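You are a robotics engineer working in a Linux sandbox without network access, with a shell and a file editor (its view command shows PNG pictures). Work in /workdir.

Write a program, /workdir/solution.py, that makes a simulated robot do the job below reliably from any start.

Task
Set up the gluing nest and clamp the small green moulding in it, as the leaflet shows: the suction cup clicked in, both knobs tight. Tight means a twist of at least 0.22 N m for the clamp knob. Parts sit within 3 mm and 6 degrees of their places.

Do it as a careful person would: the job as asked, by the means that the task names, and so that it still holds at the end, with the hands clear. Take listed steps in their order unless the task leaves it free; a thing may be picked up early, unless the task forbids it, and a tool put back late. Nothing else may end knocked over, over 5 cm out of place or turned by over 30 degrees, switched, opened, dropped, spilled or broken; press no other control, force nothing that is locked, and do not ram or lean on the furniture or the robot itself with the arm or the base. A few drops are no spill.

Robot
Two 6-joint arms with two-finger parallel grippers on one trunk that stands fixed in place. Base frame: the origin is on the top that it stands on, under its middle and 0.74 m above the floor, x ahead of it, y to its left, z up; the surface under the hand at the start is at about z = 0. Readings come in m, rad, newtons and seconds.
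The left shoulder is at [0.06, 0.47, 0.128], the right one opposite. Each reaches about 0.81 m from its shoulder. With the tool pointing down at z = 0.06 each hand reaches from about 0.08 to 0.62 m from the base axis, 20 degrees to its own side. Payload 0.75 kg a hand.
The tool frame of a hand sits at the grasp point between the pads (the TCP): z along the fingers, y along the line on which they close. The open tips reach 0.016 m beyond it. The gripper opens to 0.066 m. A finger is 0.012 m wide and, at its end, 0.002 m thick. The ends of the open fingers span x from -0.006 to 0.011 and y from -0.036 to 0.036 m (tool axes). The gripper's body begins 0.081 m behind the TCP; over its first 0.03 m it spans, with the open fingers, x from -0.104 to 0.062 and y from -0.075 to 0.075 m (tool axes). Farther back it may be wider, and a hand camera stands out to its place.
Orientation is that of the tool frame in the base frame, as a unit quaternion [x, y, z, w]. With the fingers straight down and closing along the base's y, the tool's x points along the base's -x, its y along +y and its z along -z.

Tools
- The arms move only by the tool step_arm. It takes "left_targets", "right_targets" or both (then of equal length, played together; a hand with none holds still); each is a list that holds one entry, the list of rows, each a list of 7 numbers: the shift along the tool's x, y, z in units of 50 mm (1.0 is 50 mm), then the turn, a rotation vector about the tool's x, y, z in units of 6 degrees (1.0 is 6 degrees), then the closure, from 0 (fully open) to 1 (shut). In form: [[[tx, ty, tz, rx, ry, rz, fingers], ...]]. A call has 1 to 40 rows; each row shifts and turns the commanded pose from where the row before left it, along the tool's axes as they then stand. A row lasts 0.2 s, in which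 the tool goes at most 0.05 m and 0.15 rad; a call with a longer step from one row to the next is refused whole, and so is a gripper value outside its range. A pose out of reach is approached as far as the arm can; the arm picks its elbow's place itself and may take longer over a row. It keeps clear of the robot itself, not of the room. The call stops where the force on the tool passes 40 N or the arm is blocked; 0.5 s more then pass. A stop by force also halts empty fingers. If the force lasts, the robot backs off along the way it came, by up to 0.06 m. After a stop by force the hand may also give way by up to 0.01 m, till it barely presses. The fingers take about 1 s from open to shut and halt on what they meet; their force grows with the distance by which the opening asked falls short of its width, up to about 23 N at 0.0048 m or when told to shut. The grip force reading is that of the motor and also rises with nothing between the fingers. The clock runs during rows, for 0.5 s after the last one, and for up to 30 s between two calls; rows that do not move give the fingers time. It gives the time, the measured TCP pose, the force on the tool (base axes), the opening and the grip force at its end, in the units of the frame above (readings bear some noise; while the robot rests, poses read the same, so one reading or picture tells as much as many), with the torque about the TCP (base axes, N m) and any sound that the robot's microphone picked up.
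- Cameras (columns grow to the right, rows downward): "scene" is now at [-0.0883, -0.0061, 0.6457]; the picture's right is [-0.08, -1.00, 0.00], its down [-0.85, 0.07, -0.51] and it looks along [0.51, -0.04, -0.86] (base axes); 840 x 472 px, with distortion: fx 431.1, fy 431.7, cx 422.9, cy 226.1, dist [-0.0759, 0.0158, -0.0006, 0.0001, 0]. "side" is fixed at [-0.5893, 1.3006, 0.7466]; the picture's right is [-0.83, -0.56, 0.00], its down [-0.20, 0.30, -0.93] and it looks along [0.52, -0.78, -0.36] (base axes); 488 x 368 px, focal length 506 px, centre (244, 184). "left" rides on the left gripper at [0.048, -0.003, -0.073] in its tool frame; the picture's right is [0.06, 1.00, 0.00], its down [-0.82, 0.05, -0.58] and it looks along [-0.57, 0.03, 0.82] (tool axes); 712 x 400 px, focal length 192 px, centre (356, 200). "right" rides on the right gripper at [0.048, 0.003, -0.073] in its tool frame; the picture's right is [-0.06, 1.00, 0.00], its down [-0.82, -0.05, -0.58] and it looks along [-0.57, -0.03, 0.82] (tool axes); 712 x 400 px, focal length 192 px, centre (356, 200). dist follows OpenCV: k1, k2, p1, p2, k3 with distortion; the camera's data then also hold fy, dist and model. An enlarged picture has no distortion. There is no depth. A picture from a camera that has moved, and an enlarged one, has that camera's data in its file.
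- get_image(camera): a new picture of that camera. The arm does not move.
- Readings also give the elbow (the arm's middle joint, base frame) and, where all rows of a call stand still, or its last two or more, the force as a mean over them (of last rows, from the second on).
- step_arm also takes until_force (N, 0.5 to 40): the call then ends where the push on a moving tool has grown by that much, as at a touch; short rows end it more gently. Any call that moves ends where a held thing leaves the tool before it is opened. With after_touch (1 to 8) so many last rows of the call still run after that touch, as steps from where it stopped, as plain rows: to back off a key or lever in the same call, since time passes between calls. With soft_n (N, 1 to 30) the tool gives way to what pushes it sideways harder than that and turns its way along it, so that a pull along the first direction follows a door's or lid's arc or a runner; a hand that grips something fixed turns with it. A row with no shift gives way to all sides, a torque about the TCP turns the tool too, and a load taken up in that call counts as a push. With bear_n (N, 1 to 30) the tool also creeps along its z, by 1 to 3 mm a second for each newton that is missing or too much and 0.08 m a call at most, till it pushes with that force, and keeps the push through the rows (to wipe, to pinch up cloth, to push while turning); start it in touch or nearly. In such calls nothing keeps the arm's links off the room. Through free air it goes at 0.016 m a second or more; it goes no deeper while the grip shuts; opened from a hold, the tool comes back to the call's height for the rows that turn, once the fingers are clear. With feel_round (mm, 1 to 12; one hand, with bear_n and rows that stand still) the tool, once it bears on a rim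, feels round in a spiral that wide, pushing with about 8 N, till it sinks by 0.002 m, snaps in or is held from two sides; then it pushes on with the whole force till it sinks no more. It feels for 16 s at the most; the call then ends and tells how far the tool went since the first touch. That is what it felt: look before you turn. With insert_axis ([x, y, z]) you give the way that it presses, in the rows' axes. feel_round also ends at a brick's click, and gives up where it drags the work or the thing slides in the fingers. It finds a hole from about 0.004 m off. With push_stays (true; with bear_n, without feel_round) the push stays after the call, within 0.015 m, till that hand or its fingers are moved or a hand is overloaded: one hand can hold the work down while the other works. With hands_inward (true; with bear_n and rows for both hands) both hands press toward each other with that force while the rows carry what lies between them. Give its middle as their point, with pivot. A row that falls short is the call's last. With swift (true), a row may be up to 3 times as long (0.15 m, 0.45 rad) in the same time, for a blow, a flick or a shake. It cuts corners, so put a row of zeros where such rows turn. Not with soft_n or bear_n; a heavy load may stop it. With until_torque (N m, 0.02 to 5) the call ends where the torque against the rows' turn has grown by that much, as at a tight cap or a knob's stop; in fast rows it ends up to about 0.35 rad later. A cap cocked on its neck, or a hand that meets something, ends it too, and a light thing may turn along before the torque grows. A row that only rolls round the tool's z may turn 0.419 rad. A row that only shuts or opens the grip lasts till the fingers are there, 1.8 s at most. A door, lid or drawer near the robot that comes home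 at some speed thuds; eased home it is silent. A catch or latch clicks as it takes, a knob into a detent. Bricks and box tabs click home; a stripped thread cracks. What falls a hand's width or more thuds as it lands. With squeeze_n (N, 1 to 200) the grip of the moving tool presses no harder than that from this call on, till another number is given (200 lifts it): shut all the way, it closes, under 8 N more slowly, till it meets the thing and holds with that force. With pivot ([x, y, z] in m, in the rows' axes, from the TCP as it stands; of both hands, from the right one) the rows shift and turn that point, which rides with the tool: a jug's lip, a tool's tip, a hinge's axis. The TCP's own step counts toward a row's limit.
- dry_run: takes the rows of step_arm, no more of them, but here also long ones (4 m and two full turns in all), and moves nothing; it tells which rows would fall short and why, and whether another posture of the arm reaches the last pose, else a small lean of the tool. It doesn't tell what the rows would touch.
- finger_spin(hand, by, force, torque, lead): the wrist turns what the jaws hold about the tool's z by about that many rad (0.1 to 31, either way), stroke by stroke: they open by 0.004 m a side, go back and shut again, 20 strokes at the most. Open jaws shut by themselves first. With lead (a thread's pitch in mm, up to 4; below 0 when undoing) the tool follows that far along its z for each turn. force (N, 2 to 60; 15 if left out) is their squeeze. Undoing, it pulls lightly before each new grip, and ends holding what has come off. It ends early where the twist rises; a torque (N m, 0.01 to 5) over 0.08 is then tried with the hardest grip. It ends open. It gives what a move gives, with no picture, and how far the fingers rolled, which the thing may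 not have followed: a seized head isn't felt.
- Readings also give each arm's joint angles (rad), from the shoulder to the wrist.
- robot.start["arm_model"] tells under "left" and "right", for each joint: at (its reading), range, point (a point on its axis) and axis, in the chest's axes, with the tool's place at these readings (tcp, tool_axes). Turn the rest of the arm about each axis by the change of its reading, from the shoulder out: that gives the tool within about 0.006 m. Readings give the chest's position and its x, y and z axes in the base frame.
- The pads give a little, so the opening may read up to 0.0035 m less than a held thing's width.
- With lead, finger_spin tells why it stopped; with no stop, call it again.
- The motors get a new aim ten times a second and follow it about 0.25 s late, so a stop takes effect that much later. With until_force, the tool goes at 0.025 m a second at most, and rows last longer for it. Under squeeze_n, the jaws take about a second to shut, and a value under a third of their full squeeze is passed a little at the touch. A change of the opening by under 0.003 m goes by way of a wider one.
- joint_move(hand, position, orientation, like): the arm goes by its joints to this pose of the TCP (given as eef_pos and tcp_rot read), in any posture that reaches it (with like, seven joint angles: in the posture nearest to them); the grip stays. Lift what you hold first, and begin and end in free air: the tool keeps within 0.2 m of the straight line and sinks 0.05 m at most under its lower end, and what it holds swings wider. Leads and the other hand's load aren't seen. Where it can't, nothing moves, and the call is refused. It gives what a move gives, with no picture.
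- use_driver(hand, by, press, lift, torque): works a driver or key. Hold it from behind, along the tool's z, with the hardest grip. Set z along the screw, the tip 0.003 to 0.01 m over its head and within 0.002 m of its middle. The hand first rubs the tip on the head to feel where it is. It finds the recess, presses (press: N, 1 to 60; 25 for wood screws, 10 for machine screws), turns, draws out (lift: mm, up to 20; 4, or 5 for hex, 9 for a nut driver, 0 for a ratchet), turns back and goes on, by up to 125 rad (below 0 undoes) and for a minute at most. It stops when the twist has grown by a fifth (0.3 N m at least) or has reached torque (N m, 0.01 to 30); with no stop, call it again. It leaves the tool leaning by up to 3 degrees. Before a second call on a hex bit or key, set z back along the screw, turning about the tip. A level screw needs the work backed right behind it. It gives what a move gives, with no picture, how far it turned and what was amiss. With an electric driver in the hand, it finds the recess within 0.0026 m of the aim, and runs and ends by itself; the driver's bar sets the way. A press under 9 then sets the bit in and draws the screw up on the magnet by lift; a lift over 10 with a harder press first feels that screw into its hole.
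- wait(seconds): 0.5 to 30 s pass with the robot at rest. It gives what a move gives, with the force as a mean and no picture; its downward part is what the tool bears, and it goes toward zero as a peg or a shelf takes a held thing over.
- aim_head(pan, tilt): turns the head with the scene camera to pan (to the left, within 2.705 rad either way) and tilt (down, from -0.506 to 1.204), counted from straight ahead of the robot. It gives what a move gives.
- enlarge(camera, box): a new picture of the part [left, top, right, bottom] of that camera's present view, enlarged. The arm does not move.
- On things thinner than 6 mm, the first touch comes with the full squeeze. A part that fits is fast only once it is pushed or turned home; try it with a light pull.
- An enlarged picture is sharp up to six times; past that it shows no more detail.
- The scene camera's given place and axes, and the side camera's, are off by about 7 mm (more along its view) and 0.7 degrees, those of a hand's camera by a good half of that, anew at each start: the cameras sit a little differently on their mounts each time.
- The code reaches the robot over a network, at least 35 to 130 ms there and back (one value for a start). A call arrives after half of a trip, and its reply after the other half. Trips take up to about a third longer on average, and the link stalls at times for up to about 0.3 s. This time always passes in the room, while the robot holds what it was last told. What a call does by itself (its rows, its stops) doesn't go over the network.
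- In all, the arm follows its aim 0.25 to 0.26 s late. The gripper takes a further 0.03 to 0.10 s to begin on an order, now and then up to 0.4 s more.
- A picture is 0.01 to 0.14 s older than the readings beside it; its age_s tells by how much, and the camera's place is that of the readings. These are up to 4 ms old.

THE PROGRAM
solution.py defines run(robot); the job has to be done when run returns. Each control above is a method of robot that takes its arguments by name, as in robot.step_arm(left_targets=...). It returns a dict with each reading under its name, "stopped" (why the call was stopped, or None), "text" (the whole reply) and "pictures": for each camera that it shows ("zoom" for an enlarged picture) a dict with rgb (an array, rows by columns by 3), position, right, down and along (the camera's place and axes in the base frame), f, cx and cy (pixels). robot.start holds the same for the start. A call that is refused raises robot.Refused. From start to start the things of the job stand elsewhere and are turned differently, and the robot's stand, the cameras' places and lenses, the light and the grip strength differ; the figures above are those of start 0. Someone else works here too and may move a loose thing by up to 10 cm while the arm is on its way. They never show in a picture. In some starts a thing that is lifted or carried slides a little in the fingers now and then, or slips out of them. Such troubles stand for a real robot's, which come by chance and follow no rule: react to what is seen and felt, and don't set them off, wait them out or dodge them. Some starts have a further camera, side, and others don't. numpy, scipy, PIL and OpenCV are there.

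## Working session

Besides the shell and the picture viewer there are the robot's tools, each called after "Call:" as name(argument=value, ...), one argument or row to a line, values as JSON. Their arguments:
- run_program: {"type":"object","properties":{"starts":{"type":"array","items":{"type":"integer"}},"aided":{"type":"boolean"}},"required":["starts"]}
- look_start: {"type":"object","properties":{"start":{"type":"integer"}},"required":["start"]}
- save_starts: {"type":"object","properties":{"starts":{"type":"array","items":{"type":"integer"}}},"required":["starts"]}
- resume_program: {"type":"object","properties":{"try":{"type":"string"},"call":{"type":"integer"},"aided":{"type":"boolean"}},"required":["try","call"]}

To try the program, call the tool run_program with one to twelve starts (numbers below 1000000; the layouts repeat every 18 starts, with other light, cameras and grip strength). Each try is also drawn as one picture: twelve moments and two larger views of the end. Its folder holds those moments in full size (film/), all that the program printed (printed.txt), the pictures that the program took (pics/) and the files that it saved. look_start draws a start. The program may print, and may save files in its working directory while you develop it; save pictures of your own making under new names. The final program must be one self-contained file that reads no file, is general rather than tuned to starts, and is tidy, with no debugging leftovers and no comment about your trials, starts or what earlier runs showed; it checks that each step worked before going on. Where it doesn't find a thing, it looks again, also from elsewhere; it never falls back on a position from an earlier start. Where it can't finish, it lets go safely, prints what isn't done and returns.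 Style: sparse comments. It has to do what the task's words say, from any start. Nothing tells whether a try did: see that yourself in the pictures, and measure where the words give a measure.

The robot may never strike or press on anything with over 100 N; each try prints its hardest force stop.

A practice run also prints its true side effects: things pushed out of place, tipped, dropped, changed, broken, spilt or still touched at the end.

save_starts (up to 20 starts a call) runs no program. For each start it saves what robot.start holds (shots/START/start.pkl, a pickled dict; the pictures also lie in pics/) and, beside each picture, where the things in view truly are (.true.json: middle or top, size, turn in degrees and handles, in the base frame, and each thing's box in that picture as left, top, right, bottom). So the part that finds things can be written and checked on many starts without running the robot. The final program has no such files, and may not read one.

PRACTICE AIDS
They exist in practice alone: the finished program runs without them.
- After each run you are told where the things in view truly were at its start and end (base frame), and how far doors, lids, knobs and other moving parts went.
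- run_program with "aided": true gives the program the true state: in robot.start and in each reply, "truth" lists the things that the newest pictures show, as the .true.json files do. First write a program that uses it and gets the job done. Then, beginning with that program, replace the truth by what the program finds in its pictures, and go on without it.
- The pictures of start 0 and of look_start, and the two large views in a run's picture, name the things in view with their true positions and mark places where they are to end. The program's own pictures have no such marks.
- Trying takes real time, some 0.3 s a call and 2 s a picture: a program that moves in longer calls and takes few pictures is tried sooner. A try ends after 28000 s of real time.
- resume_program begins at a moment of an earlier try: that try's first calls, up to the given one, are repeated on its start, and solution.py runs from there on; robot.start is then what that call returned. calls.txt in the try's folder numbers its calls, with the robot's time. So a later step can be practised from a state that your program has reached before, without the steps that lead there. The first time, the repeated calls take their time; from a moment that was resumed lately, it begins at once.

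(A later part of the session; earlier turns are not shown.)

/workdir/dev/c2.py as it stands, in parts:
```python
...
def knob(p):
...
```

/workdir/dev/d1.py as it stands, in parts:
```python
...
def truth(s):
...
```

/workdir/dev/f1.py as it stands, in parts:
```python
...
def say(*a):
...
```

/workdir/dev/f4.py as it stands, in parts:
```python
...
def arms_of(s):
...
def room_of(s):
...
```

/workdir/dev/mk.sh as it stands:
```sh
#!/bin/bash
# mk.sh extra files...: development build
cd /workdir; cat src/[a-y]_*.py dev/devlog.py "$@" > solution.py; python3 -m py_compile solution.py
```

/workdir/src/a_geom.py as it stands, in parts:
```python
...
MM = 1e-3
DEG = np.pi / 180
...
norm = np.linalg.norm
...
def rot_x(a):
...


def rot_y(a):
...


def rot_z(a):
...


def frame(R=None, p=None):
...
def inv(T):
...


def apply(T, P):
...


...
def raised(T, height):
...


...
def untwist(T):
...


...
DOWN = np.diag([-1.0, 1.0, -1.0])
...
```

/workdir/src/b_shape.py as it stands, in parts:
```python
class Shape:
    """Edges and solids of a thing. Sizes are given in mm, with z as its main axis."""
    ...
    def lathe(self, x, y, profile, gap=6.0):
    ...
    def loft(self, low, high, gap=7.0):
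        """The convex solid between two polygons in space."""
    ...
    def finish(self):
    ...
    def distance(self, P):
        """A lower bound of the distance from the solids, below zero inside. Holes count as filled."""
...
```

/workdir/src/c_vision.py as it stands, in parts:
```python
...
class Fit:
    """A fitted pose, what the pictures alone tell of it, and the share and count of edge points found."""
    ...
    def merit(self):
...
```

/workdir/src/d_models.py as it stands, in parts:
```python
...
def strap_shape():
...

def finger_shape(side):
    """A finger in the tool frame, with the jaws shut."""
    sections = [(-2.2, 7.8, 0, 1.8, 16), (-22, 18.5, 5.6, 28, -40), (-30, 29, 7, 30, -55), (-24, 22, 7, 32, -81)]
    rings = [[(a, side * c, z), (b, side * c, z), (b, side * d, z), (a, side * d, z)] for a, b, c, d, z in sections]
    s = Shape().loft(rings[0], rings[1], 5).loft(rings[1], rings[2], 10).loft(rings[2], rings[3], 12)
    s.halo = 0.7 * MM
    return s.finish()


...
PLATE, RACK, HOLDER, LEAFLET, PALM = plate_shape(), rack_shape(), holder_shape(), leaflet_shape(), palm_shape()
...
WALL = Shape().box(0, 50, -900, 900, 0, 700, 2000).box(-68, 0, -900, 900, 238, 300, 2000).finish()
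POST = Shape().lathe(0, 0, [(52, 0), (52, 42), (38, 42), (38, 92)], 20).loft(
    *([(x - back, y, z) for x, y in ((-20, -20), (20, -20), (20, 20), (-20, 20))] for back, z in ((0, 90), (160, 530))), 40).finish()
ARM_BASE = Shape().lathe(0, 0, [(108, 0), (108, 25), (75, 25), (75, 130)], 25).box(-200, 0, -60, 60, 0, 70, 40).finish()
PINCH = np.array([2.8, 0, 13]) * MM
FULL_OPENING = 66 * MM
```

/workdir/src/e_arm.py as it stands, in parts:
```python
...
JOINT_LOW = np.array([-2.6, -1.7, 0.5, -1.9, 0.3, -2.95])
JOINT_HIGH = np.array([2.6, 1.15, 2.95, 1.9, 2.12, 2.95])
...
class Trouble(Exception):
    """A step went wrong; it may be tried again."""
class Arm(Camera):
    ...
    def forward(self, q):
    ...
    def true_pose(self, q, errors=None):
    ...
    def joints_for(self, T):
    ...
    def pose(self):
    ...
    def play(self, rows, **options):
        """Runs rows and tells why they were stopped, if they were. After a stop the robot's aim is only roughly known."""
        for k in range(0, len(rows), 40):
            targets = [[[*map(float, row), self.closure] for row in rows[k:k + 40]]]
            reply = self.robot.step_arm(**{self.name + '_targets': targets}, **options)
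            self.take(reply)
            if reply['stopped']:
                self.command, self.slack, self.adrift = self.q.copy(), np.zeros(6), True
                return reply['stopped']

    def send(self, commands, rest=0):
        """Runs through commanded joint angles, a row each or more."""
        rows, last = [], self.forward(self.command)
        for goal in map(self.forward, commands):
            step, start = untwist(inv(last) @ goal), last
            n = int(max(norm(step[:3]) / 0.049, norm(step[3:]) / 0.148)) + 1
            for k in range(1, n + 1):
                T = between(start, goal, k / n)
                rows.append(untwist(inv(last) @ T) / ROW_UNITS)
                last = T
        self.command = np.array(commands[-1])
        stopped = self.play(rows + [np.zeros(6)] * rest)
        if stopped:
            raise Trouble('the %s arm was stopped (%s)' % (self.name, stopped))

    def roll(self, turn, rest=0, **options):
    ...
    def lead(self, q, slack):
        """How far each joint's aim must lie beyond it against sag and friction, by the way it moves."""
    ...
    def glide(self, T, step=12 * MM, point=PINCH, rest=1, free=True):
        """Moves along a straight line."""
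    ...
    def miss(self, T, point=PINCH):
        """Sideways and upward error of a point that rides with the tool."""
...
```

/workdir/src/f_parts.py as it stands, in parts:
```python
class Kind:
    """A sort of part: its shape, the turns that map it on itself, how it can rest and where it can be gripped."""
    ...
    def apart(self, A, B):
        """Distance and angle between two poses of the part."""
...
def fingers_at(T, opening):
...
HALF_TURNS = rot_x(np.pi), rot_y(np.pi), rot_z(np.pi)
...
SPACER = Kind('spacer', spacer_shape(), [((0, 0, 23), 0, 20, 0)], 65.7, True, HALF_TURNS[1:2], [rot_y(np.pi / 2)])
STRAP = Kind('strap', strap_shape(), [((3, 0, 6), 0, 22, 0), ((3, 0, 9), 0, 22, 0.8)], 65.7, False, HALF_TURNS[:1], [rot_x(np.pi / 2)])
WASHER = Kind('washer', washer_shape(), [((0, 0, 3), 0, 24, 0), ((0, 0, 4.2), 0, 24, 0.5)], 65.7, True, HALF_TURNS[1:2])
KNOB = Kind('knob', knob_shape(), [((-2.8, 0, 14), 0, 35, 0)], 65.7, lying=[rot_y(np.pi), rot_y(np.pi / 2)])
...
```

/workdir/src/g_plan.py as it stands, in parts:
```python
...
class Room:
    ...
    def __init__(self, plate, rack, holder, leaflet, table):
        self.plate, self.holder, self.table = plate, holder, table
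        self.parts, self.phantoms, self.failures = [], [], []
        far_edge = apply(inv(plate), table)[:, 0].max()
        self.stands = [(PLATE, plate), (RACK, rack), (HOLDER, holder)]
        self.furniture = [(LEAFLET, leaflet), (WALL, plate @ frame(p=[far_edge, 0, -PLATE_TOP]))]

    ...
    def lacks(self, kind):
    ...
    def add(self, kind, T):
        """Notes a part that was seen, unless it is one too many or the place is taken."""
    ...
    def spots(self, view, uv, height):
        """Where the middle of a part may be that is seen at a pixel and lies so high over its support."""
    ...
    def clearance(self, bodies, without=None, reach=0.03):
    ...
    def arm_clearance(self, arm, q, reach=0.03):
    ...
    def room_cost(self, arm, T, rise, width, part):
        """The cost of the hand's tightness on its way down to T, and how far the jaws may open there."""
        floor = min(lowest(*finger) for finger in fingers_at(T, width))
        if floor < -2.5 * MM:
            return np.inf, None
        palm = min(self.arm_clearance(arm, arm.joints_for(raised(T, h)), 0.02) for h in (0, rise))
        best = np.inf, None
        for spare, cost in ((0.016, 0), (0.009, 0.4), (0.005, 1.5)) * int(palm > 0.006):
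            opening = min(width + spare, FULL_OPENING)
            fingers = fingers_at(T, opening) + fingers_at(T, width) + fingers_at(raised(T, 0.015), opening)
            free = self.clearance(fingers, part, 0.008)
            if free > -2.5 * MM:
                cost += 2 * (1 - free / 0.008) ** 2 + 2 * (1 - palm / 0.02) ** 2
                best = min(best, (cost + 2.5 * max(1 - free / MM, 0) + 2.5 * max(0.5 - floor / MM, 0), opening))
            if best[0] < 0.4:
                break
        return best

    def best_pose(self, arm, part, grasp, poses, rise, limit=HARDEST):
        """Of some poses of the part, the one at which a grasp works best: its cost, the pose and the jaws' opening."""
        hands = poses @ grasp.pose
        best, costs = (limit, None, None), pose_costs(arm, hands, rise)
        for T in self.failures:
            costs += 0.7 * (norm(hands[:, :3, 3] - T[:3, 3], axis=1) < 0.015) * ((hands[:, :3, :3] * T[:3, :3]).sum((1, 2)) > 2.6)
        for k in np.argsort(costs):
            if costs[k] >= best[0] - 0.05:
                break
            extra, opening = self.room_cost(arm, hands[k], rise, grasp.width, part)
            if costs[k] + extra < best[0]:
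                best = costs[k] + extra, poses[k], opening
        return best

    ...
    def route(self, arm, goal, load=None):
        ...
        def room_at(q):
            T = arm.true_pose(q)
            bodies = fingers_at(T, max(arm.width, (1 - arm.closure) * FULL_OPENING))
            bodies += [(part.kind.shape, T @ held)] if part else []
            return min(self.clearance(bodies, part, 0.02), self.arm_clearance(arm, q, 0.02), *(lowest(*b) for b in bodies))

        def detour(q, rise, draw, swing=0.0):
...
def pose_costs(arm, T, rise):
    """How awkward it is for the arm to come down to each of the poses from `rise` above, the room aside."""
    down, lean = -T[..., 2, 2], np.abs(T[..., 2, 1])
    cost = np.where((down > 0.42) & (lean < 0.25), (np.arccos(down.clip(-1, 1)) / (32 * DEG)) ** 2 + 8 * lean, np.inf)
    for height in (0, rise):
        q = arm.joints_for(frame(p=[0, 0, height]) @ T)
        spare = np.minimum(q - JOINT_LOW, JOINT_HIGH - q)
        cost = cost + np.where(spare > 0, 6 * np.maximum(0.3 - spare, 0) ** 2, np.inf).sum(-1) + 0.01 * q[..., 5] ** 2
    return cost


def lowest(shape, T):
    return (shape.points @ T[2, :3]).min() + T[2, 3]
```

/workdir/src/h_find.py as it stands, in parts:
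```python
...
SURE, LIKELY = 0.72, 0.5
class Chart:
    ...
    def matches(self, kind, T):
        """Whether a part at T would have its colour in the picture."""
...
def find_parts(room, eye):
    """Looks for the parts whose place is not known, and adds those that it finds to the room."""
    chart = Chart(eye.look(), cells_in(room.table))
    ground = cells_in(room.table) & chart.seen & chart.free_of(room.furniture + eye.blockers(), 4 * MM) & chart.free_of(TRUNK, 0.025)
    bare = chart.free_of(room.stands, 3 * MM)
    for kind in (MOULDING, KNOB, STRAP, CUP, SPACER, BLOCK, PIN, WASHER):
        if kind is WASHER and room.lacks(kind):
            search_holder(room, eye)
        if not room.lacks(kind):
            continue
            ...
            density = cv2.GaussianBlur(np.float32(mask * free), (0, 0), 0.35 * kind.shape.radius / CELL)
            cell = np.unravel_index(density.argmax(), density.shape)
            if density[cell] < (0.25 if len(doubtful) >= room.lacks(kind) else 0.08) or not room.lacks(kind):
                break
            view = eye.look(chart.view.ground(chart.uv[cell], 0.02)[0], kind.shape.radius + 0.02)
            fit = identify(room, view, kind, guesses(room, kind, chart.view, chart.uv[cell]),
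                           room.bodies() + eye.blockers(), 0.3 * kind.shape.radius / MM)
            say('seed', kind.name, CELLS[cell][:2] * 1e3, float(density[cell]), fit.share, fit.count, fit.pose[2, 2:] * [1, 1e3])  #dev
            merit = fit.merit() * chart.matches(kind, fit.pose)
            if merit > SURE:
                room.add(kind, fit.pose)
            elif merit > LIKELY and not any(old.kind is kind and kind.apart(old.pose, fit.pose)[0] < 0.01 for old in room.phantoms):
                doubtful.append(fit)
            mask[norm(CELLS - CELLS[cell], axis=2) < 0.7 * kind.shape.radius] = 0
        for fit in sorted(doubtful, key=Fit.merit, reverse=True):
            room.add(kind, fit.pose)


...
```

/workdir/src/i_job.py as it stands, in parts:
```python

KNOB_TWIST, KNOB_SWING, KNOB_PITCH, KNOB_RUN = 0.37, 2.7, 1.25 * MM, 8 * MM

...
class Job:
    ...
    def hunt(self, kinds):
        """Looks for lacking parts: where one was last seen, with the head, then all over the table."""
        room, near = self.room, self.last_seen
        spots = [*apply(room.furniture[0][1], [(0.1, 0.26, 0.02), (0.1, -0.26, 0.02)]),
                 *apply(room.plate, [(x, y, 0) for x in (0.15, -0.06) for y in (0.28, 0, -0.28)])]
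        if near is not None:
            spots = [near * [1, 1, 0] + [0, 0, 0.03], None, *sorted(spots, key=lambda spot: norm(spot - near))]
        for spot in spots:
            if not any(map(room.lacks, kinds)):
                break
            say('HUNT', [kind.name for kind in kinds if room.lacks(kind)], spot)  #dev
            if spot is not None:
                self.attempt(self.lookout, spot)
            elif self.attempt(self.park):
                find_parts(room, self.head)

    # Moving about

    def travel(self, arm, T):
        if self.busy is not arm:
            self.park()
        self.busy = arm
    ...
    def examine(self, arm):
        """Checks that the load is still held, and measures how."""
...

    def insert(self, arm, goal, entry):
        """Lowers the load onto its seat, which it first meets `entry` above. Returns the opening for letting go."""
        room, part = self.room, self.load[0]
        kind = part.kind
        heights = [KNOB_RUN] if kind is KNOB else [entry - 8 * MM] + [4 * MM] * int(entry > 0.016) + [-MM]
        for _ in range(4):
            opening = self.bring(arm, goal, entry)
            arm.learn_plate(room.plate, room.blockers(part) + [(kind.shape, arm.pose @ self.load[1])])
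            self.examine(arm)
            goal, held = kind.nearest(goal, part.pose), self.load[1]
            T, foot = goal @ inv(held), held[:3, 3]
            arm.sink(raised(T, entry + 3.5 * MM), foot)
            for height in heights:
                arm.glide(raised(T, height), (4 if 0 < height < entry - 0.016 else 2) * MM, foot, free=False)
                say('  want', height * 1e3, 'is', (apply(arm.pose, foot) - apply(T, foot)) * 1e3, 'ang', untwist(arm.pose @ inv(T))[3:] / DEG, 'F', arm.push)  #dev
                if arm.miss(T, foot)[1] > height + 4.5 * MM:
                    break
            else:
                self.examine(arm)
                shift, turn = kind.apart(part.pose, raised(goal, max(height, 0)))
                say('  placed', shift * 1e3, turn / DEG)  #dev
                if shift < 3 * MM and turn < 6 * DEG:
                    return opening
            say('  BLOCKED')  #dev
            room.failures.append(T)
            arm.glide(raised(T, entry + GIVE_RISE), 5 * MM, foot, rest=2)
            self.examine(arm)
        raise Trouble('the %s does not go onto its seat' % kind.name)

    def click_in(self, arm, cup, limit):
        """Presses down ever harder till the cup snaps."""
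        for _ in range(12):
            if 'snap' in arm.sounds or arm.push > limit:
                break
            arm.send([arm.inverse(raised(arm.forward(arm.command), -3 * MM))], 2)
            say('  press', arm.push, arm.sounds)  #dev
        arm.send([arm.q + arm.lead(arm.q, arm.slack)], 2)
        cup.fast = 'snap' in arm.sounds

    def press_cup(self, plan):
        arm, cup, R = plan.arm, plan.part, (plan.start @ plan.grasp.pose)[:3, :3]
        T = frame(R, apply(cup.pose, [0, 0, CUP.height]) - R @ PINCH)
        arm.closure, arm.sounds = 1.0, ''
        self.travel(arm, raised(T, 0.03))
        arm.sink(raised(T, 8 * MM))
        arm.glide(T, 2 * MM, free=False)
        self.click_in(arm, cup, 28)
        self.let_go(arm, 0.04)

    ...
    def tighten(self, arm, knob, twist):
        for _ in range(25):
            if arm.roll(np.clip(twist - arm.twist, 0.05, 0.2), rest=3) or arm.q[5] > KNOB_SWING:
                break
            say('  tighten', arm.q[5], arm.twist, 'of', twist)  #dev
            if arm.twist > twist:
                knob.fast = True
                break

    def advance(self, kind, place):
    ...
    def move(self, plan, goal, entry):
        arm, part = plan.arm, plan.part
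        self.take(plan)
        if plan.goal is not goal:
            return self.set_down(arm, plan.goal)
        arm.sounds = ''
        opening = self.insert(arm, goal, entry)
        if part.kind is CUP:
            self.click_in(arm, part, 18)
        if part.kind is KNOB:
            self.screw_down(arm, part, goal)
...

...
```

View /tmp/s.png

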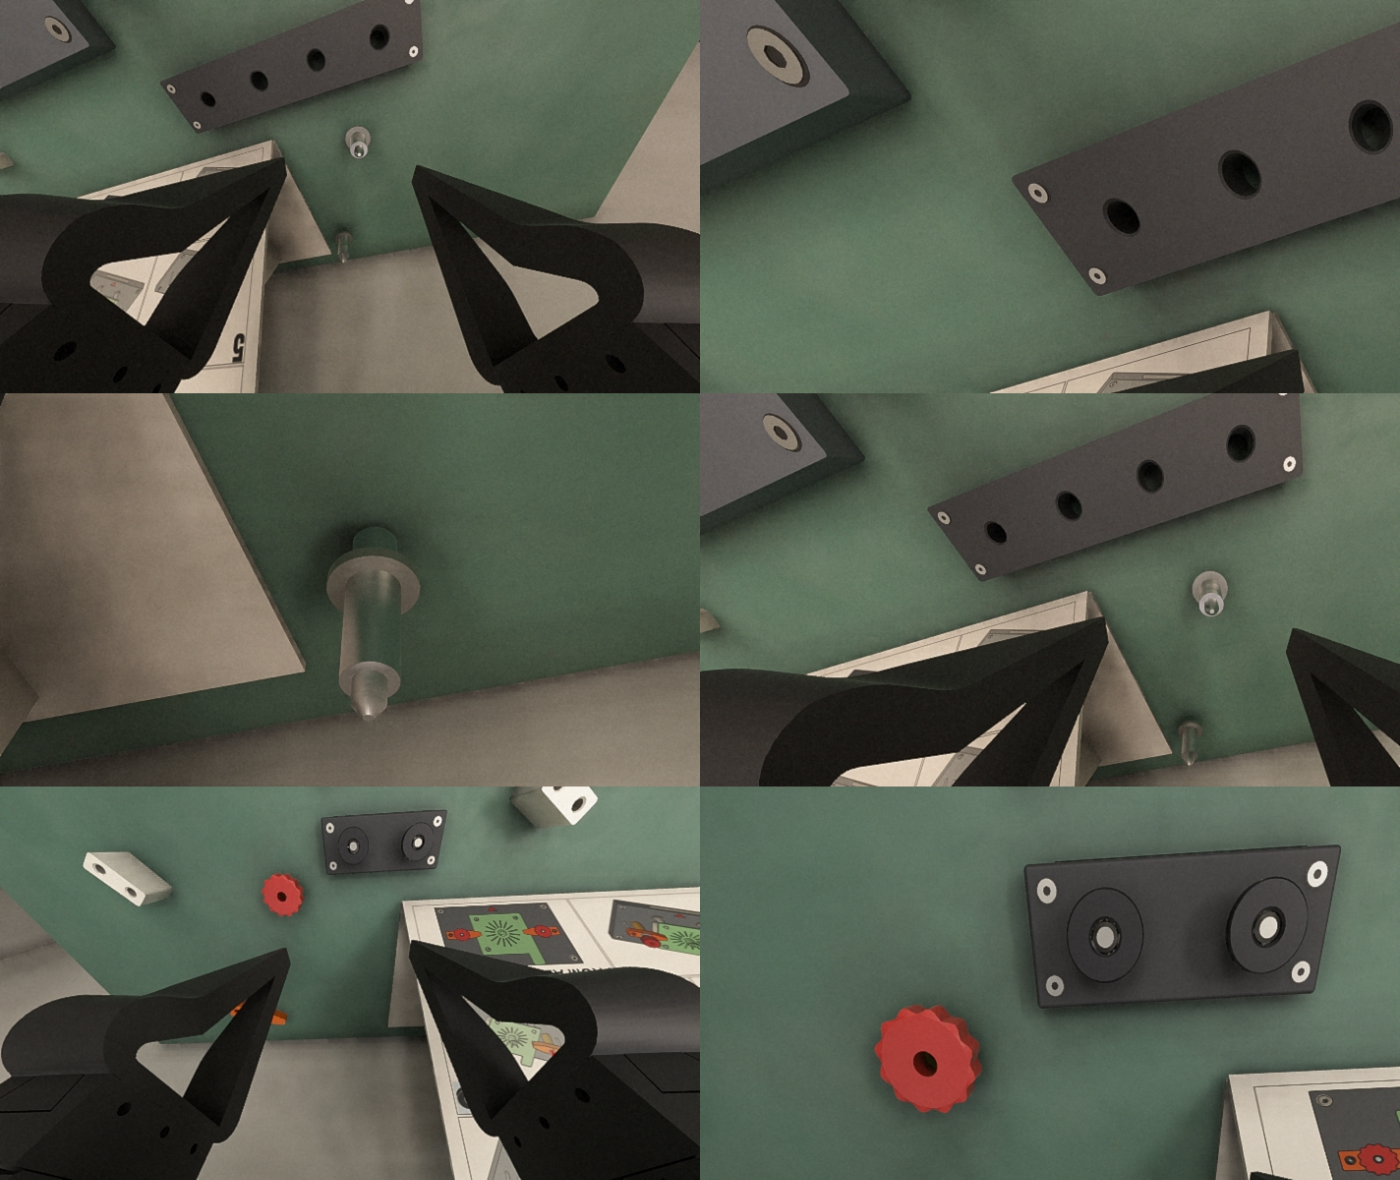

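```bash
cd /workdir && cp -r src /tmp/src_013 && python3 - <<'E'
import re
def sub(f, a, b, n=1):
    s = open(f).read(); assert s.count(a) >= 1, (f, a); assert n != 1 or s.count(a) == 1, (f, a, s.count(a)); open(f, 'w').write(s.replace(a, b))
# keep-out
sub('src/d_models.py', "def finger_shape(side):", '''def post_shape(half):
    return Shape().loft(*([(x * half - back, y * half, z) for x, y in ((-1, -1), (1, -1), (1, 1), (-1, 1))]
                          for back, z in ((0, 85), (160, 530))), 40)


def keep_out_shape():
    """The room round its own body that the robot keeps its hands out of."""
    s = post_shape(30).lathe(0, 0, [(52, 0), (52, 88)], 200)
    for y in (470, -470):
        s.lathe(60, y, [(123, 0), (123, 89), (64, 89), (64, 130)], 200)
    return s.finish()


def finger_shape(side):''')
sub('src/d_models.py', '''POST = Shape().lathe(0, 0, [(52, 0), (52, 42), (38, 42), (38, 92)], 20).loft(
    *([(x - back, y, z) for x, y in ((-20, -20), (20, -20), (20, 20), (-20, 20))] for back, z in ((0, 90), (160, 530))), 40).finish()
''', '''POST, KEEP_OUT = post_shape(20).lathe(0, 0, [(52, 0), (52, 42), (38, 42), (38, 92)], 20).finish(), keep_out_shape()
''')
sub('src/g_plan.py', '''            free = self.clearance(fingers, part, 0.008)
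            if free > -2.5 * MM:
                cost += 2 * (1 - free / 0.008) ** 2 + 2 * (1 - palm / 0.02) ** 2
''', '''            free = self.clearance(fingers, part, 0.008)
            if free > -2.5 * MM:
                own = min(0.012, *(own_clearance(arm, arm.joints_for(raised(T, h)), opening) for h in (0, rise / 2, rise)))
                cost += 2 * (1 - free / 0.008) ** 2 + 2 * (1 - palm / 0.02) ** 2 + 3 * (1 - own / 0.012) ** 2
''')
sub('src/g_plan.py', '''            costs += 0.7 * (norm(hands[:, :3, 3] - T[:3, 3], axis=1) < 0.015) * ((hands[:, :3, :3] * T[:3, :3]).sum((1, 2)) > 2.6)
''', '''            alike = np.exp(4 * ((hands[:, :3, :3] * T[:3, :3]).sum((1, 2)) - 3))
            costs += alike * (norm(hands[:, :3, 3] - T[:3, 3], axis=1) < 0.025)
''')
sub('src/g_plan.py', '''            T = arm.true_pose(q)
            bodies = fingers_at(T, max(arm.width, (1 - arm.closure) * FULL_OPENING))
            bodies += [(part.kind.shape, T @ held)] if part else []
            return min(self.clearance(bodies, part, 0.02), self.arm_clearance(arm, q, 0.02), *(lowest(*b) for b in bodies))
''', '''            T, opening = arm.true_pose(q), max(arm.width, (1 - arm.closure) * FULL_OPENING)
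            bodies = fingers_at(T, opening) + ([(part.kind.shape, T @ held)] if part else [])
            return min(self.clearance(bodies, part, 0.02), self.arm_clearance(arm, q, 0.02),
                       own_clearance(arm, q, opening) + 0.005, *(lowest(*b) for b in bodies))
''')
sub('src/g_plan.py', '''.sum(-1) + 0.01 * q[..., 5] ** 2
    return cost
''', '''.sum(-1)
        cost = cost + 0.01 * q[..., 5] ** 2 + 15 * np.maximum(0.9 - q[..., 2], 0) ** 2
    return cost


def own_clearance(arm, q, opening):
    T = arm.forward(q)
    return KEEP_OUT.distance(np.vstack([apply(P, shape.points) for shape, P in [(PALM, T)] + fingers_at(T, opening)])).min()
''')
sub('src/g_plan.py', "self.parts, self.phantoms, self.failures = [], [], []", "self.parts, self.hints, self.phantoms, self.failures = [], [], [], []")
# stops
sub('src/e_arm.py', '''        """Runs rows and tells why they were stopped, if they were. After a stop the robot's aim is only roughly known."""
''', '''        """Runs rows, and tells whether a twist stopped them. After any other stop the robot's aim is only roughly known."""
''')
sub('src/e_arm.py', '''            if reply['stopped']:
                self.command, self.slack, self.adrift = self.q.copy(), np.zeros(6), True
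                return reply['stopped']
''', '''            stopped = reply['stopped'] or 'out of reach' * ('out of reach' in reply['text'])
            if 'torque grew' in stopped:
                self.command[5] = self.q[5]
                return True
            if stopped:
                self.slack, self.adrift = np.zeros(6), True
                self.command = self.q + self.lead(self.q, self.slack)
                raise Trouble('the %s arm was stopped (%s)' % (self.name, stopped))
        return False
''')
sub('src/e_arm.py', '''        stopped = self.play(rows + [np.zeros(6)] * rest)
        if stopped:
            raise Trouble('the %s arm was stopped (%s)' % (self.name, stopped))
''', '''        self.play(rows + [np.zeros(6)] * rest)
''')
# detector
sub('src/h_find.py', '''            merit = fit.merit() * chart.matches(kind, fit.pose)
            if merit > SURE:
''', '''            merit = fit.merit() * (chart.matches(kind, fit.pose) or fit.merit() > SURE + 0.04)
            if merit > SURE:
''')
sub('src/h_find.py', '''        for fit in sorted(doubtful, key=Fit.merit, reverse=True):
            room.add(kind, fit.pose)
''', '''        room.hints += [(kind, fit) for fit in doubtful]
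''')
sub('src/h_find.py', '''    """Looks for the parts whose place is not known, and adds those that it finds to the room."""''',
 '''    """Looks for the parts whose place is not known. Sure finds are added to the room, doubtful ones to its hints."""''')
sub('src/i_job.py', '''        """Looks for lacking parts: where one was last seen, with the head, then all over the table."""
        room, near = self.room, self.last_seen
''', '''        """Looks for lacking parts: where one seemed to be or was last seen, with the head, then all over the table."""
        room, near, followed = self.room, self.last_seen, []
''')
sub('src/i_job.py', '''        for spot in spots:
            if not any(map(room.lacks, kinds)):
                break
            say(''', '''        while spots and any(map(room.lacks, kinds)):
            room.hints.sort(key=lambda hint: -hint[1].merit())
            fresh = [fit.pose[:3, 3] for kind, fit in room.hints
                     if room.lacks(kind) and all(norm(fit.pose[:3, 3] - spot) > 0.04 for spot in followed)]
            if fresh and len(followed) < 4:
                followed.append(fresh[0])
                spots.insert(0, fresh[0] * [1, 1, 0] + [0, 0, 0.03])
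            spot = spots.pop(0)
            say(''')
sub('src/i_job.py', '''                find_parts(room, self.head)

    # Moving about''', '''                find_parts(room, self.head)
        for kind, fit in sorted(room.hints, key=lambda hint: -hint[1].merit()):
            if kind in kinds:
                room.add(kind, fit.pose)
        room.hints = []

    # Moving about''')
# insert
sub('src/i_job.py', '''    def insert(self, arm, goal, entry):''', '''    def lower(self, arm, T, foot, step):
        """Tells whether the load gets down to T. The joints' friction may hold it up as well as a contact."""
        aim = T
        for _ in range(3):
            arm.glide(aim, step, foot, free=False)
            lag = arm.miss(T, foot)[1]
            say('  lower', (apply(arm.pose, foot) - apply(T, foot)) * 1e3, 'ang', untwist(arm.pose @ inv(T))[3:] / DEG, 'F', arm.push)  #dev
            if lag < 3 * MM or arm.push > 7:
                break
            aim = raised(aim, MM - lag)
        return lag < 4.5 * MM

    def insert(self, arm, goal, entry):''')
sub('src/i_job.py', '''            for height in heights:
                arm.glide(raised(T, height), (4 if 0 < height < entry - 0.016 else 2) * MM, foot, free=False)
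                say('  want', height * 1e3, 'is', (apply(arm.pose, foot) - apply(T, foot)) * 1e3, 'ang', untwist(arm.pose @ inv(T))[3:] / DEG, 'F', arm.push)  #dev
                if arm.miss(T, foot)[1] > height + 4.5 * MM:
                    break
            else:
                self.examine(arm)
                shift, turn = kind.apart(part.pose, raised(goal, max(height, 0)))
''', '''            if all(self.lower(arm, raised(T, h), foot, (4 if 0 < h < entry - 0.016 else 2) * MM) for h in heights):
                self.examine(arm)
                shift, turn = kind.apart(part.pose, raised(goal, max(heights[-1], 0)))
''')
# cup
sub('src/i_job.py', '''    def click_in(self, arm, cup, limit):
        """Presses down ever harder till the cup snaps."""
        for _ in range(12):
            if 'snap' in arm.sounds or arm.push > limit:
                break
''', '''    def click_in(self, arm, cup):
        """Presses ever harder till the cup is heard to snap, or has borne far more than that takes."""
        start = arm.pose
        for _ in range(16):
            cup.fast = 'snap' in arm.sounds or arm.push > CUP_PUSH
            if cup.fast or arm.miss(start)[1] < -6 * MM:
                break
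''')
sub('src/i_job.py', '''        cup.fast = 'snap' in arm.sounds

''', '\n')
sub('src/i_job.py', "self.click_in(arm, cup, 28)", "self.click_in(arm, cup)")
sub('src/i_job.py', "self.click_in(arm, part, 18)", "self.click_in(arm, part)")
sub('src/i_job.py', "KNOB_TWIST, KNOB_SWING, KNOB_PITCH, KNOB_RUN = 0.37, 2.7, 1.25 * MM, 8 * MM", "CUP_PUSH = 24.0\nKNOB_TWIST, KNOB_SWING, KNOB_PITCH, KNOB_RUN = 0.37, 2.7, 1.25 * MM, 8 * MM")
sub('src/i_job.py', '''        for _ in range(25):
            if arm.roll(np.clip(twist - arm.twist, 0.05, 0.2), rest=3) or arm.q[5] > KNOB_SWING:
                break
            say('  tighten', arm.q[5], arm.twist, 'of', twist)  #dev
            if arm.twist > twist:
                knob.fast = True
                break
''', '''        while arm.width > 0.028 and arm.command[5] < KNOB_SWING and not knob.fast:
            arm.roll(np.clip(twist - arm.twist, 0.05, 0.2), rest=3)
            knob.fast = arm.twist > twist
            say('  tighten', arm.q[5], arm.twist, 'of', twist, 'w', arm.width * 1e3)  #dev
''')
E
cd dev && sed -i 's/room.failures/room.failures/' f4.py && (OMP_NUM_THREADS=1 python3 f4.py 0 1 2 3 4 5 6 7 8 > /tmp/a.txt 2>&1 & OMP_NUM_THREADS=1 python3 f4.py 9 10 11 12 13 14 15 16 17 > /tmp/b.txt 2>&1; wait; cat /tmp/a.txt /tmp/b.txt)
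```

```text
0 secs 19 rows 576 pin l 3.4 t40/40 o16; strap r 5.5 t40/40 o16; washer r 2.6 t20/20 o16; knob>via(120,20,1.0) r 0.0 t1/0 o16
1 secs 22 rows 667 pin>via(124,-86,-0.2) l 0.9 t21/21 o16; pin r 5.0 t49/50 o16; knob>via(160,-20,1.0) r 0.0 t0/0 o16
2 secs 23 rows 587 knob>via(320,0,1.0) r 0.0 t0/0 o16
3 secs 27 rows 546 cup l 4.4 t41/40 o9; pin l 5.3 t49/50 o16
4 secs 19 rows 588 washer r 2.6 t20/20 o16; knob>via(120,20,1.0) r 0.0 t0/0 o16
5 secs 19 rows 530 washer r 2.6 t20/20 o16; knob>via(120,20,1.0) r 0.0 t0/0 o16
6 secs 25 rows 560 cup>via(340,379,0.2) l 0.5 t9/10 o16; cup l 3.2 t40/40 o16; washer r 3.5 t0/0 o16; washer r 3.8 t0/0 o16
7 secs 19 rows 575 pin l 5.0 t49/50 o16; spacer l 3.4 t40/40 o16; strap r 4.9 t30/30 o16; strap r 5.6 t40/40 o16; washer r 5.0 t40/40 o16; knob>via(160,-20,1.0) r 0.0 t1/0 o16
8 secs 27 rows 538 pin l 7.9 t41/60 o16; knob>via(380,-400,1.0) r 0.3 t10/10 o16
9 secs 23 rows 748 pin>via(126,184,-0.2) l 0.0 t0/1 o16; pin r 4.9 t49/50 o16; spacer>via(200,20,1.0) r 0.0 t1/0 o16; washer r 5.0 t40/40 o16; knob>via(160,-20,1.0) r 0.1 t1/0 o16
10 secs 19 rows 566 washer r 2.6 t20/20 o16; washer r 2.8 t1/30 o16; knob>via(80,-80,1.0) r 0.0 t0/0 o16
11 secs 21 rows 619 cup>via(39,240,0.2) l 0.6 t10/10 o16; cup l 3.2 t40/40 o16; pin l 5.0 t50/50 o16; washer r 3.6 t30/30 o16
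12 secs 25 rows 553 pin r 3.2 t40/40 o16; 
   NONE strap; knob>via(160,-20,1.0) r 0.0 t0/0 o16
13 secs 18 rows 510 washer r 2.6 t20/20 o16; knob>via(120,20,1.0) r 0.0 t0/0 o16
14 secs 22 rows 726 pin l 6.1 t39/60 o16; pin>via(126,184,-0.2) l 0.0 t1/1 o16; pin r 5.0 t49/50 o16; spacer>via(120,80,1.0) r 0.0 t0/0 o16; strap l 4.5 t30/30 o16; washer r 5.1 t40/40 o16
15 secs 27 rows 526 strap r 4.1 t0/0 o5
16 secs 34 rows 608 cup>via(39,140,0.2) l 0.1 t1/0 o16; cup l 3.2 t40/40 o16; pin l 8.2 t46/50 o16; strap r 3.4 t20/20 o16; knob>via(380,-400,1.0) r 0.4 t10/10 o16
17 secs 19 rows 554 knob>via(160,-20,1.0) r 0.0 t0/0 o16
```

```bash
cd /workdir/dev && cat > h6.py <<'E'
from f4 import *
s=int(sys.argv[1]); room, arms = room_of(s), arms_of(s)
for part in room.parts:
    if part.kind is STRAP:
        for arm in arms:
            out=part.pose[:3,3]-arm.shoulder; out[2]=0
            if norm(out)<0.2:
                print(arm.name, norm(out), 'out in strap frame', (out/norm(out))@part.pose[:3,:3])
                for x in (-28,-15,3,15):
                  for lean in (0,10,20,-10,-20):
                    best=[]
                    for roll in (0,np.pi):
                      for tilt in range(-60,61,10):
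                        R=part.pose[:3,:3]@rot_z(roll)@DOWN@rot_y(tilt*DEG)@rot_x(lean*DEG); T=frame(R,apply(part.pose,[x*MM,0,0.006])-R@PINCH)
                        q=arm.joints_for(T)
                        if (q>JOINT_LOW).all() and (q<JOINT_HIGH).all(): best.append((round(min(own_clearance(arm,arm.joints_for(raised(T,h)),0.031) for h in (0,0.025,0.05))*1e3),round(roll),tilt))
                    print(x,lean,sorted(best)[::-1][:4])
E
OMP_NUM_THREADS=1 python3 h6.py 12; python3 -c "
from f4 import *
print([ (t['name'],t['centre'],t['yaw']) for t in truth(12) if 'strap' in t['name']])"
```

```text
right 0.1468782668328043 out in strap frame [0.1207 0.9927 0.    ]
-28 0 [(-14, 3, 60), (-14, 0, -60), (-16, 3, 40), (-17, 3, 50)]
-28 10 [(0, 0, -60), (-4, 0, -50), (-7, 0, -40), (-9, 0, 60)]
-28 20 [(6, 0, -60), (5, 0, -50), (4, 0, 60), (4, 0, -40)]
-28 -10 [(1, 3, 60), (-2, 3, 50), (-5, 3, 40), (-8, 3, 30)]
-28 -20 [(6, 3, 60), (6, 3, 50), (5, 3, 40), (3, 3, 30)]
-15 0 [(-18, 3, -50), (-18, 0, 50), (-19, 3, -40), (-19, 0, 40)]
-15 10 [(-4, 0, 60), (-4, 0, 50), (-5, 0, -60), (-7, 0, 40)]
-15 20 [(5, 0, 60), (5, 0, 50), (4, 0, 40), (4, 0, -60)]
-15 -10 [(-4, 3, -60), (-5, 3, 60), (-6, 3, -50), (-8, 3, 50)]
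-15 -20 [(5, 3, -60), (4, 3, 60), (4, 3, 50), (4, 3, -50)]
3 0 [(-9, 0, 50), (-10, 3, -60), (-10, 0, 60), (-11, 3, -50)]
3 10 [(4, 0, 60), (2, 0, 50), (-1, 0, 40), (-5, 0, 30)]
3 20 [(7, 0, 60), (7, 0, 50), (7, 0, 40), (6, 0, 30)]
3 -10 [(3, 3, -60), (0, 3, -50), (-4, 3, -40), (-7, 3, -30)]
3 -20 [(7, 3, -40), (7, 3, -50), (7, 3, -60), (4, 3, -30)]
15 0 [(-1, 3, -60), (-1, 0, 60), (-6, 3, -50), (-6, 0, 50)]
15 10 [(8, 0, 60), (7, 0, 50), (4, 0, 40), (-1, 0, 30)]
15 20 [(10, 0, 60), (9, 0, 50), (9, 0, 40), (9, 0, 30)]
15 -10 [(8, 3, -60), (5, 3, -50), (1, 3, -40), (-4, 3, -30)]
15 -20 [(10, 3, -60), (9, 3, -40), (9, 3, -50), (8, 3, -30)]
[('clamp strap', [0.108, -0.235, 0.006], -61.0), ('clamp strap', [0.207, -0.482, 0.006], -86.0)]
```

```bash
cd /workdir/dev && cat > h6.py <<'E'
from f4 import *
s=int(sys.argv[1]); room, arms = room_of(s), arms_of(s)
for part in room.parts:
    if part.kind is STRAP:
        for arm in arms:
            out=part.pose[:3,3]-arm.shoulder; out[2]=0
            if norm(out)<0.2:
                for x in (-25,3,15):
                  for lean,yaw in ((0,0),(-12,0),(-18,0),(0,12),(0,-12),(-12,12),(-12,-12)):
                    best=[]
                    for roll in (0,np.pi):
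                      for tilt in range(-60,61,10):
                        R=part.pose[:3,:3]@rot_z(yaw*DEG)@rot_x(lean*DEG)@rot_z(roll)@DOWN@rot_y(tilt*DEG); T=frame(R,apply(part.pose,[x*MM,0,0.007])-R@PINCH)
                        q=arm.joints_for(T)
                        if (q>JOINT_LOW).all() and (q<JOINT_HIGH).all(): best.append((round(min(own_clearance(arm,arm.joints_for(raised(T,h)),0.031) for h in (0,0.025,0.05))*1e3),round(roll),tilt, round(float(pose_costs(arm,T,0.05)),1)))
                    print(x,lean,yaw,sorted(best)[::-1][:6])
E
OMP_NUM_THREADS=1 python3 h6.py 12 | sed 's/np.int64//g'
```

```text
-25 0 0 [(-16, 3, 60, 3.5), (-16, 0, -60, 4.3), (-17, 3, 50, 2.4), (-17, 3, 40, 1.6), (-17, 0, -50, 2.9), (-18, 0, -40, 1.7)]
-25 -12 0 [(-5, 3, 50, 4.2), (-5, 3, 40, 3.4), (-5, 0, -50, 4.3), (-6, 3, 60, 5.3), (-6, 0, -40, 3.5), (-6, 0, -60, 5.4)]
-25 -18 0 [(1, 3, 50, inf), (1, 3, 40, inf), (1, 0, -40, inf), (1, 0, -50, inf), (0, 3, 30, inf), (0, 0, -30, inf)]
-25 0 12 [(-9, 3, -60, 4.4), (-9, 0, 50, 2.4), (-10, 0, 60, 3.5), (-12, 3, -50, 2.9), (-13, 0, 40, 1.6), (-16, 3, -40, 1.8)]
-25 0 -12 [(0, 3, 60, 3.5), (-2, 0, -60, 4.4), (-5, 3, 50, 2.4), (-7, 0, -50, 3.0), (-10, 3, 40, 1.6), (-12, 0, -40, 1.8)]
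-25 -12 12 [(2, 3, -60, 5.4), (2, 0, 60, 5.3), (0, 0, 50, 4.2), (-1, 3, -50, 4.3), (-2, 0, 40, 3.4), (-3, 3, -40, 3.5)]
-25 -12 -12 [(5, 3, 60, 5.3), (5, 0, -60, 5.4), (4, 3, 50, 4.2), (3, 0, -50, 4.3), (1, 3, 40, 3.4), (-1, 0, -40, 3.5)]
3 0 0 [(-9, 0, 50, 2.4), (-10, 3, -60, 4.3), (-10, 0, 60, 3.5), (-11, 3, -50, 2.9), (-13, 0, 40, 1.6), (-15, 3, -40, 1.8)]
3 -12 0 [(3, 0, 60, 5.3), (2, 3, -60, 5.4), (1, 0, 50, 4.2), (0, 3, -50, 4.3), (-1, 0, 40, 3.4), (-3, 3, -40, 3.5)]
3 -18 0 [(5, 3, -50, inf), (5, 0, 50, inf), (4, 3, -40, inf), (4, 3, -60, inf), (4, 0, 60, inf), (4, 0, 40, inf)]
3 0 12 [(4, 0, 60, 3.5), (3, 3, -60, 4.4), (1, 0, 50, 2.4), (-2, 3, -50, 3.0), (-4, 0, 40, 1.6), (-8, 3, -40, 1.8)]
3 0 -12 [(-13, 3, 60, 3.5), (-13, 0, -60, 4.3), (-15, 3, 40, 1.6), (-17, 3, 50, 2.4), (-17, 0, -40, 1.7), (-17, 0, -50, 2.9)]
3 -12 12 [(7, 3, -60, 5.4), (7, 0, 60, 5.3), (7, 0, 50, 4.2), (6, 3, -50, 4.3), (5, 0, 40, 3.4), (3, 3, -40, 3.5)]
3 -12 -12 [(-3, 3, 60, 5.3), (-3, 3, 50, 4.2), (-3, 0, -50, 4.3), (-3, 0, -60, 5.4), (-4, 3, 40, 3.4), (-4, 0, -40, 3.5)]
15 0 0 [(-1, 3, -60, 4.4), (-1, 0, 60, 3.5), (-6, 3, -50, 2.9), (-6, 0, 50, 2.4), (-8, 0, 40, 1.6), (-10, 3, -40, 1.8)]
15 -12 0 [(7, 3, -60, 5.4), (7, 0, 60, 5.3), (6, 0, 50, 4.2), (5, 3, -50, 4.3), (3, 0, 40, 3.4), (2, 3, -40, 3.5)]
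15 -18 0 [(9, 3, -50, inf), (9, 0, 50, inf), (8, 3, -40, inf), (8, 3, -60, inf), (8, 0, 60, inf), (8, 0, 40, inf)]
15 0 12 [(8, 0, 60, 3.5), (7, 3, -60, 4.5), (6, 0, 50, 2.4), (4, 3, -50, 3.1), (2, 0, 40, 1.6), (-3, 3, -40, 1.9)]
15 0 -12 [(-17, 3, -30, 1.0), (-17, 3, -40, 1.7), (-17, 3, -50, 2.8), (-17, 0, 50, 2.4), (-17, 0, 40, 1.6), (-17, 0, 30, 0.9)]
15 -12 12 [(9, 3, -50, 4.3), (9, 3, -60, 5.4), (9, 0, 60, 5.3), (9, 0, 50, 4.2), (9, 0, 40, 3.4), (7, 3, -40, 3.5)]
15 -12 -12 [(-4, 3, 30, 2.7), (-4, 3, -30, 2.8), (-4, 0, 30, 2.7), (-4, 0, -30, 2.8), (-5, 3, 20, 2.2), (-5, 3, 10, 1.9)]
```

```bash
cd /workdir && python3 - <<'E'
def sub(f, a, b, n=1):
    s = open(f).read(); assert s.count(a) >= 1, (f, a); assert n != 1 or s.count(a) == 1, (f, a, s.count(a)); open(f, 'w').write(s.replace(a, b))
sub('src/f_parts.py', '''STRAP = Kind('strap', strap_shape(), [((3, 0, 6), 0, 22, 0), ((3, 0, 9), 0, 22, 0.8)], 65.7, False, HALF_TURNS[:1], [rot_x(np.pi / 2)])
''', '''ASKEW = [((x, 0, 6), turn, 24, 2) for x in (15, -20) for turn in (12, -12)]
STRAP = Kind('strap', strap_shape(), [((3, 0, 6), 0, 22, 0), ((3, 0, 9), 0, 22, 0.8)] + ASKEW, 65.7, False, HALF_TURNS[:1],
             [rot_x(np.pi / 2)])
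''')
E
cd dev; (OMP_NUM_THREADS=1 python3 f4.py 12 0 > /tmp/a.txt 2>&1 & OMP_NUM_THREADS=1 python3 f4.py 7 15 14 > /tmp/b.txt 2>&1; wait; cat /tmp/a.txt /tmp/b.txt)
```

```text
12 secs 30 rows 588 pin r 3.2 t40/40 o16; strap r 9.4 t40/40 o9; knob>via(160,-20,1.0) r 0.0 t0/0 o16
0 secs 17 rows 580 pin l 3.4 t40/40 o16; strap r 4.2 t30/30 o16; washer r 2.6 t20/20 o16; knob>via(120,20,1.0) r 0.0 t1/0 o16
7 secs 18 rows 580 pin l 5.0 t49/50 o16; spacer l 3.4 t40/40 o16; strap r 4.6 t30/30 o16; strap r 4.4 t30/30 o16; washer r 5.0 t40/40 o16; knob>via(160,-20,1.0) r 0.0 t1/0 o16
15 secs 28 rows 526 strap r 4.1 t0/0 o5
14 secs 23 rows 725 pin l 6.1 t39/60 o16; pin>via(126,184,-0.2) l 0.0 t1/1 o16; pin r 5.0 t49/50 o16; spacer>via(120,80,1.0) r 0.0 t0/0 o16; strap l 3.8 t20/20 o16; washer r 5.1 t40/40 o16
```

```bash
cd /workdir && sed -i 's/turn, 24, 2) for x/turn, 24, 3) for x/' src/f_parts.py && dev/mk.sh
```

```text
(no output)
```

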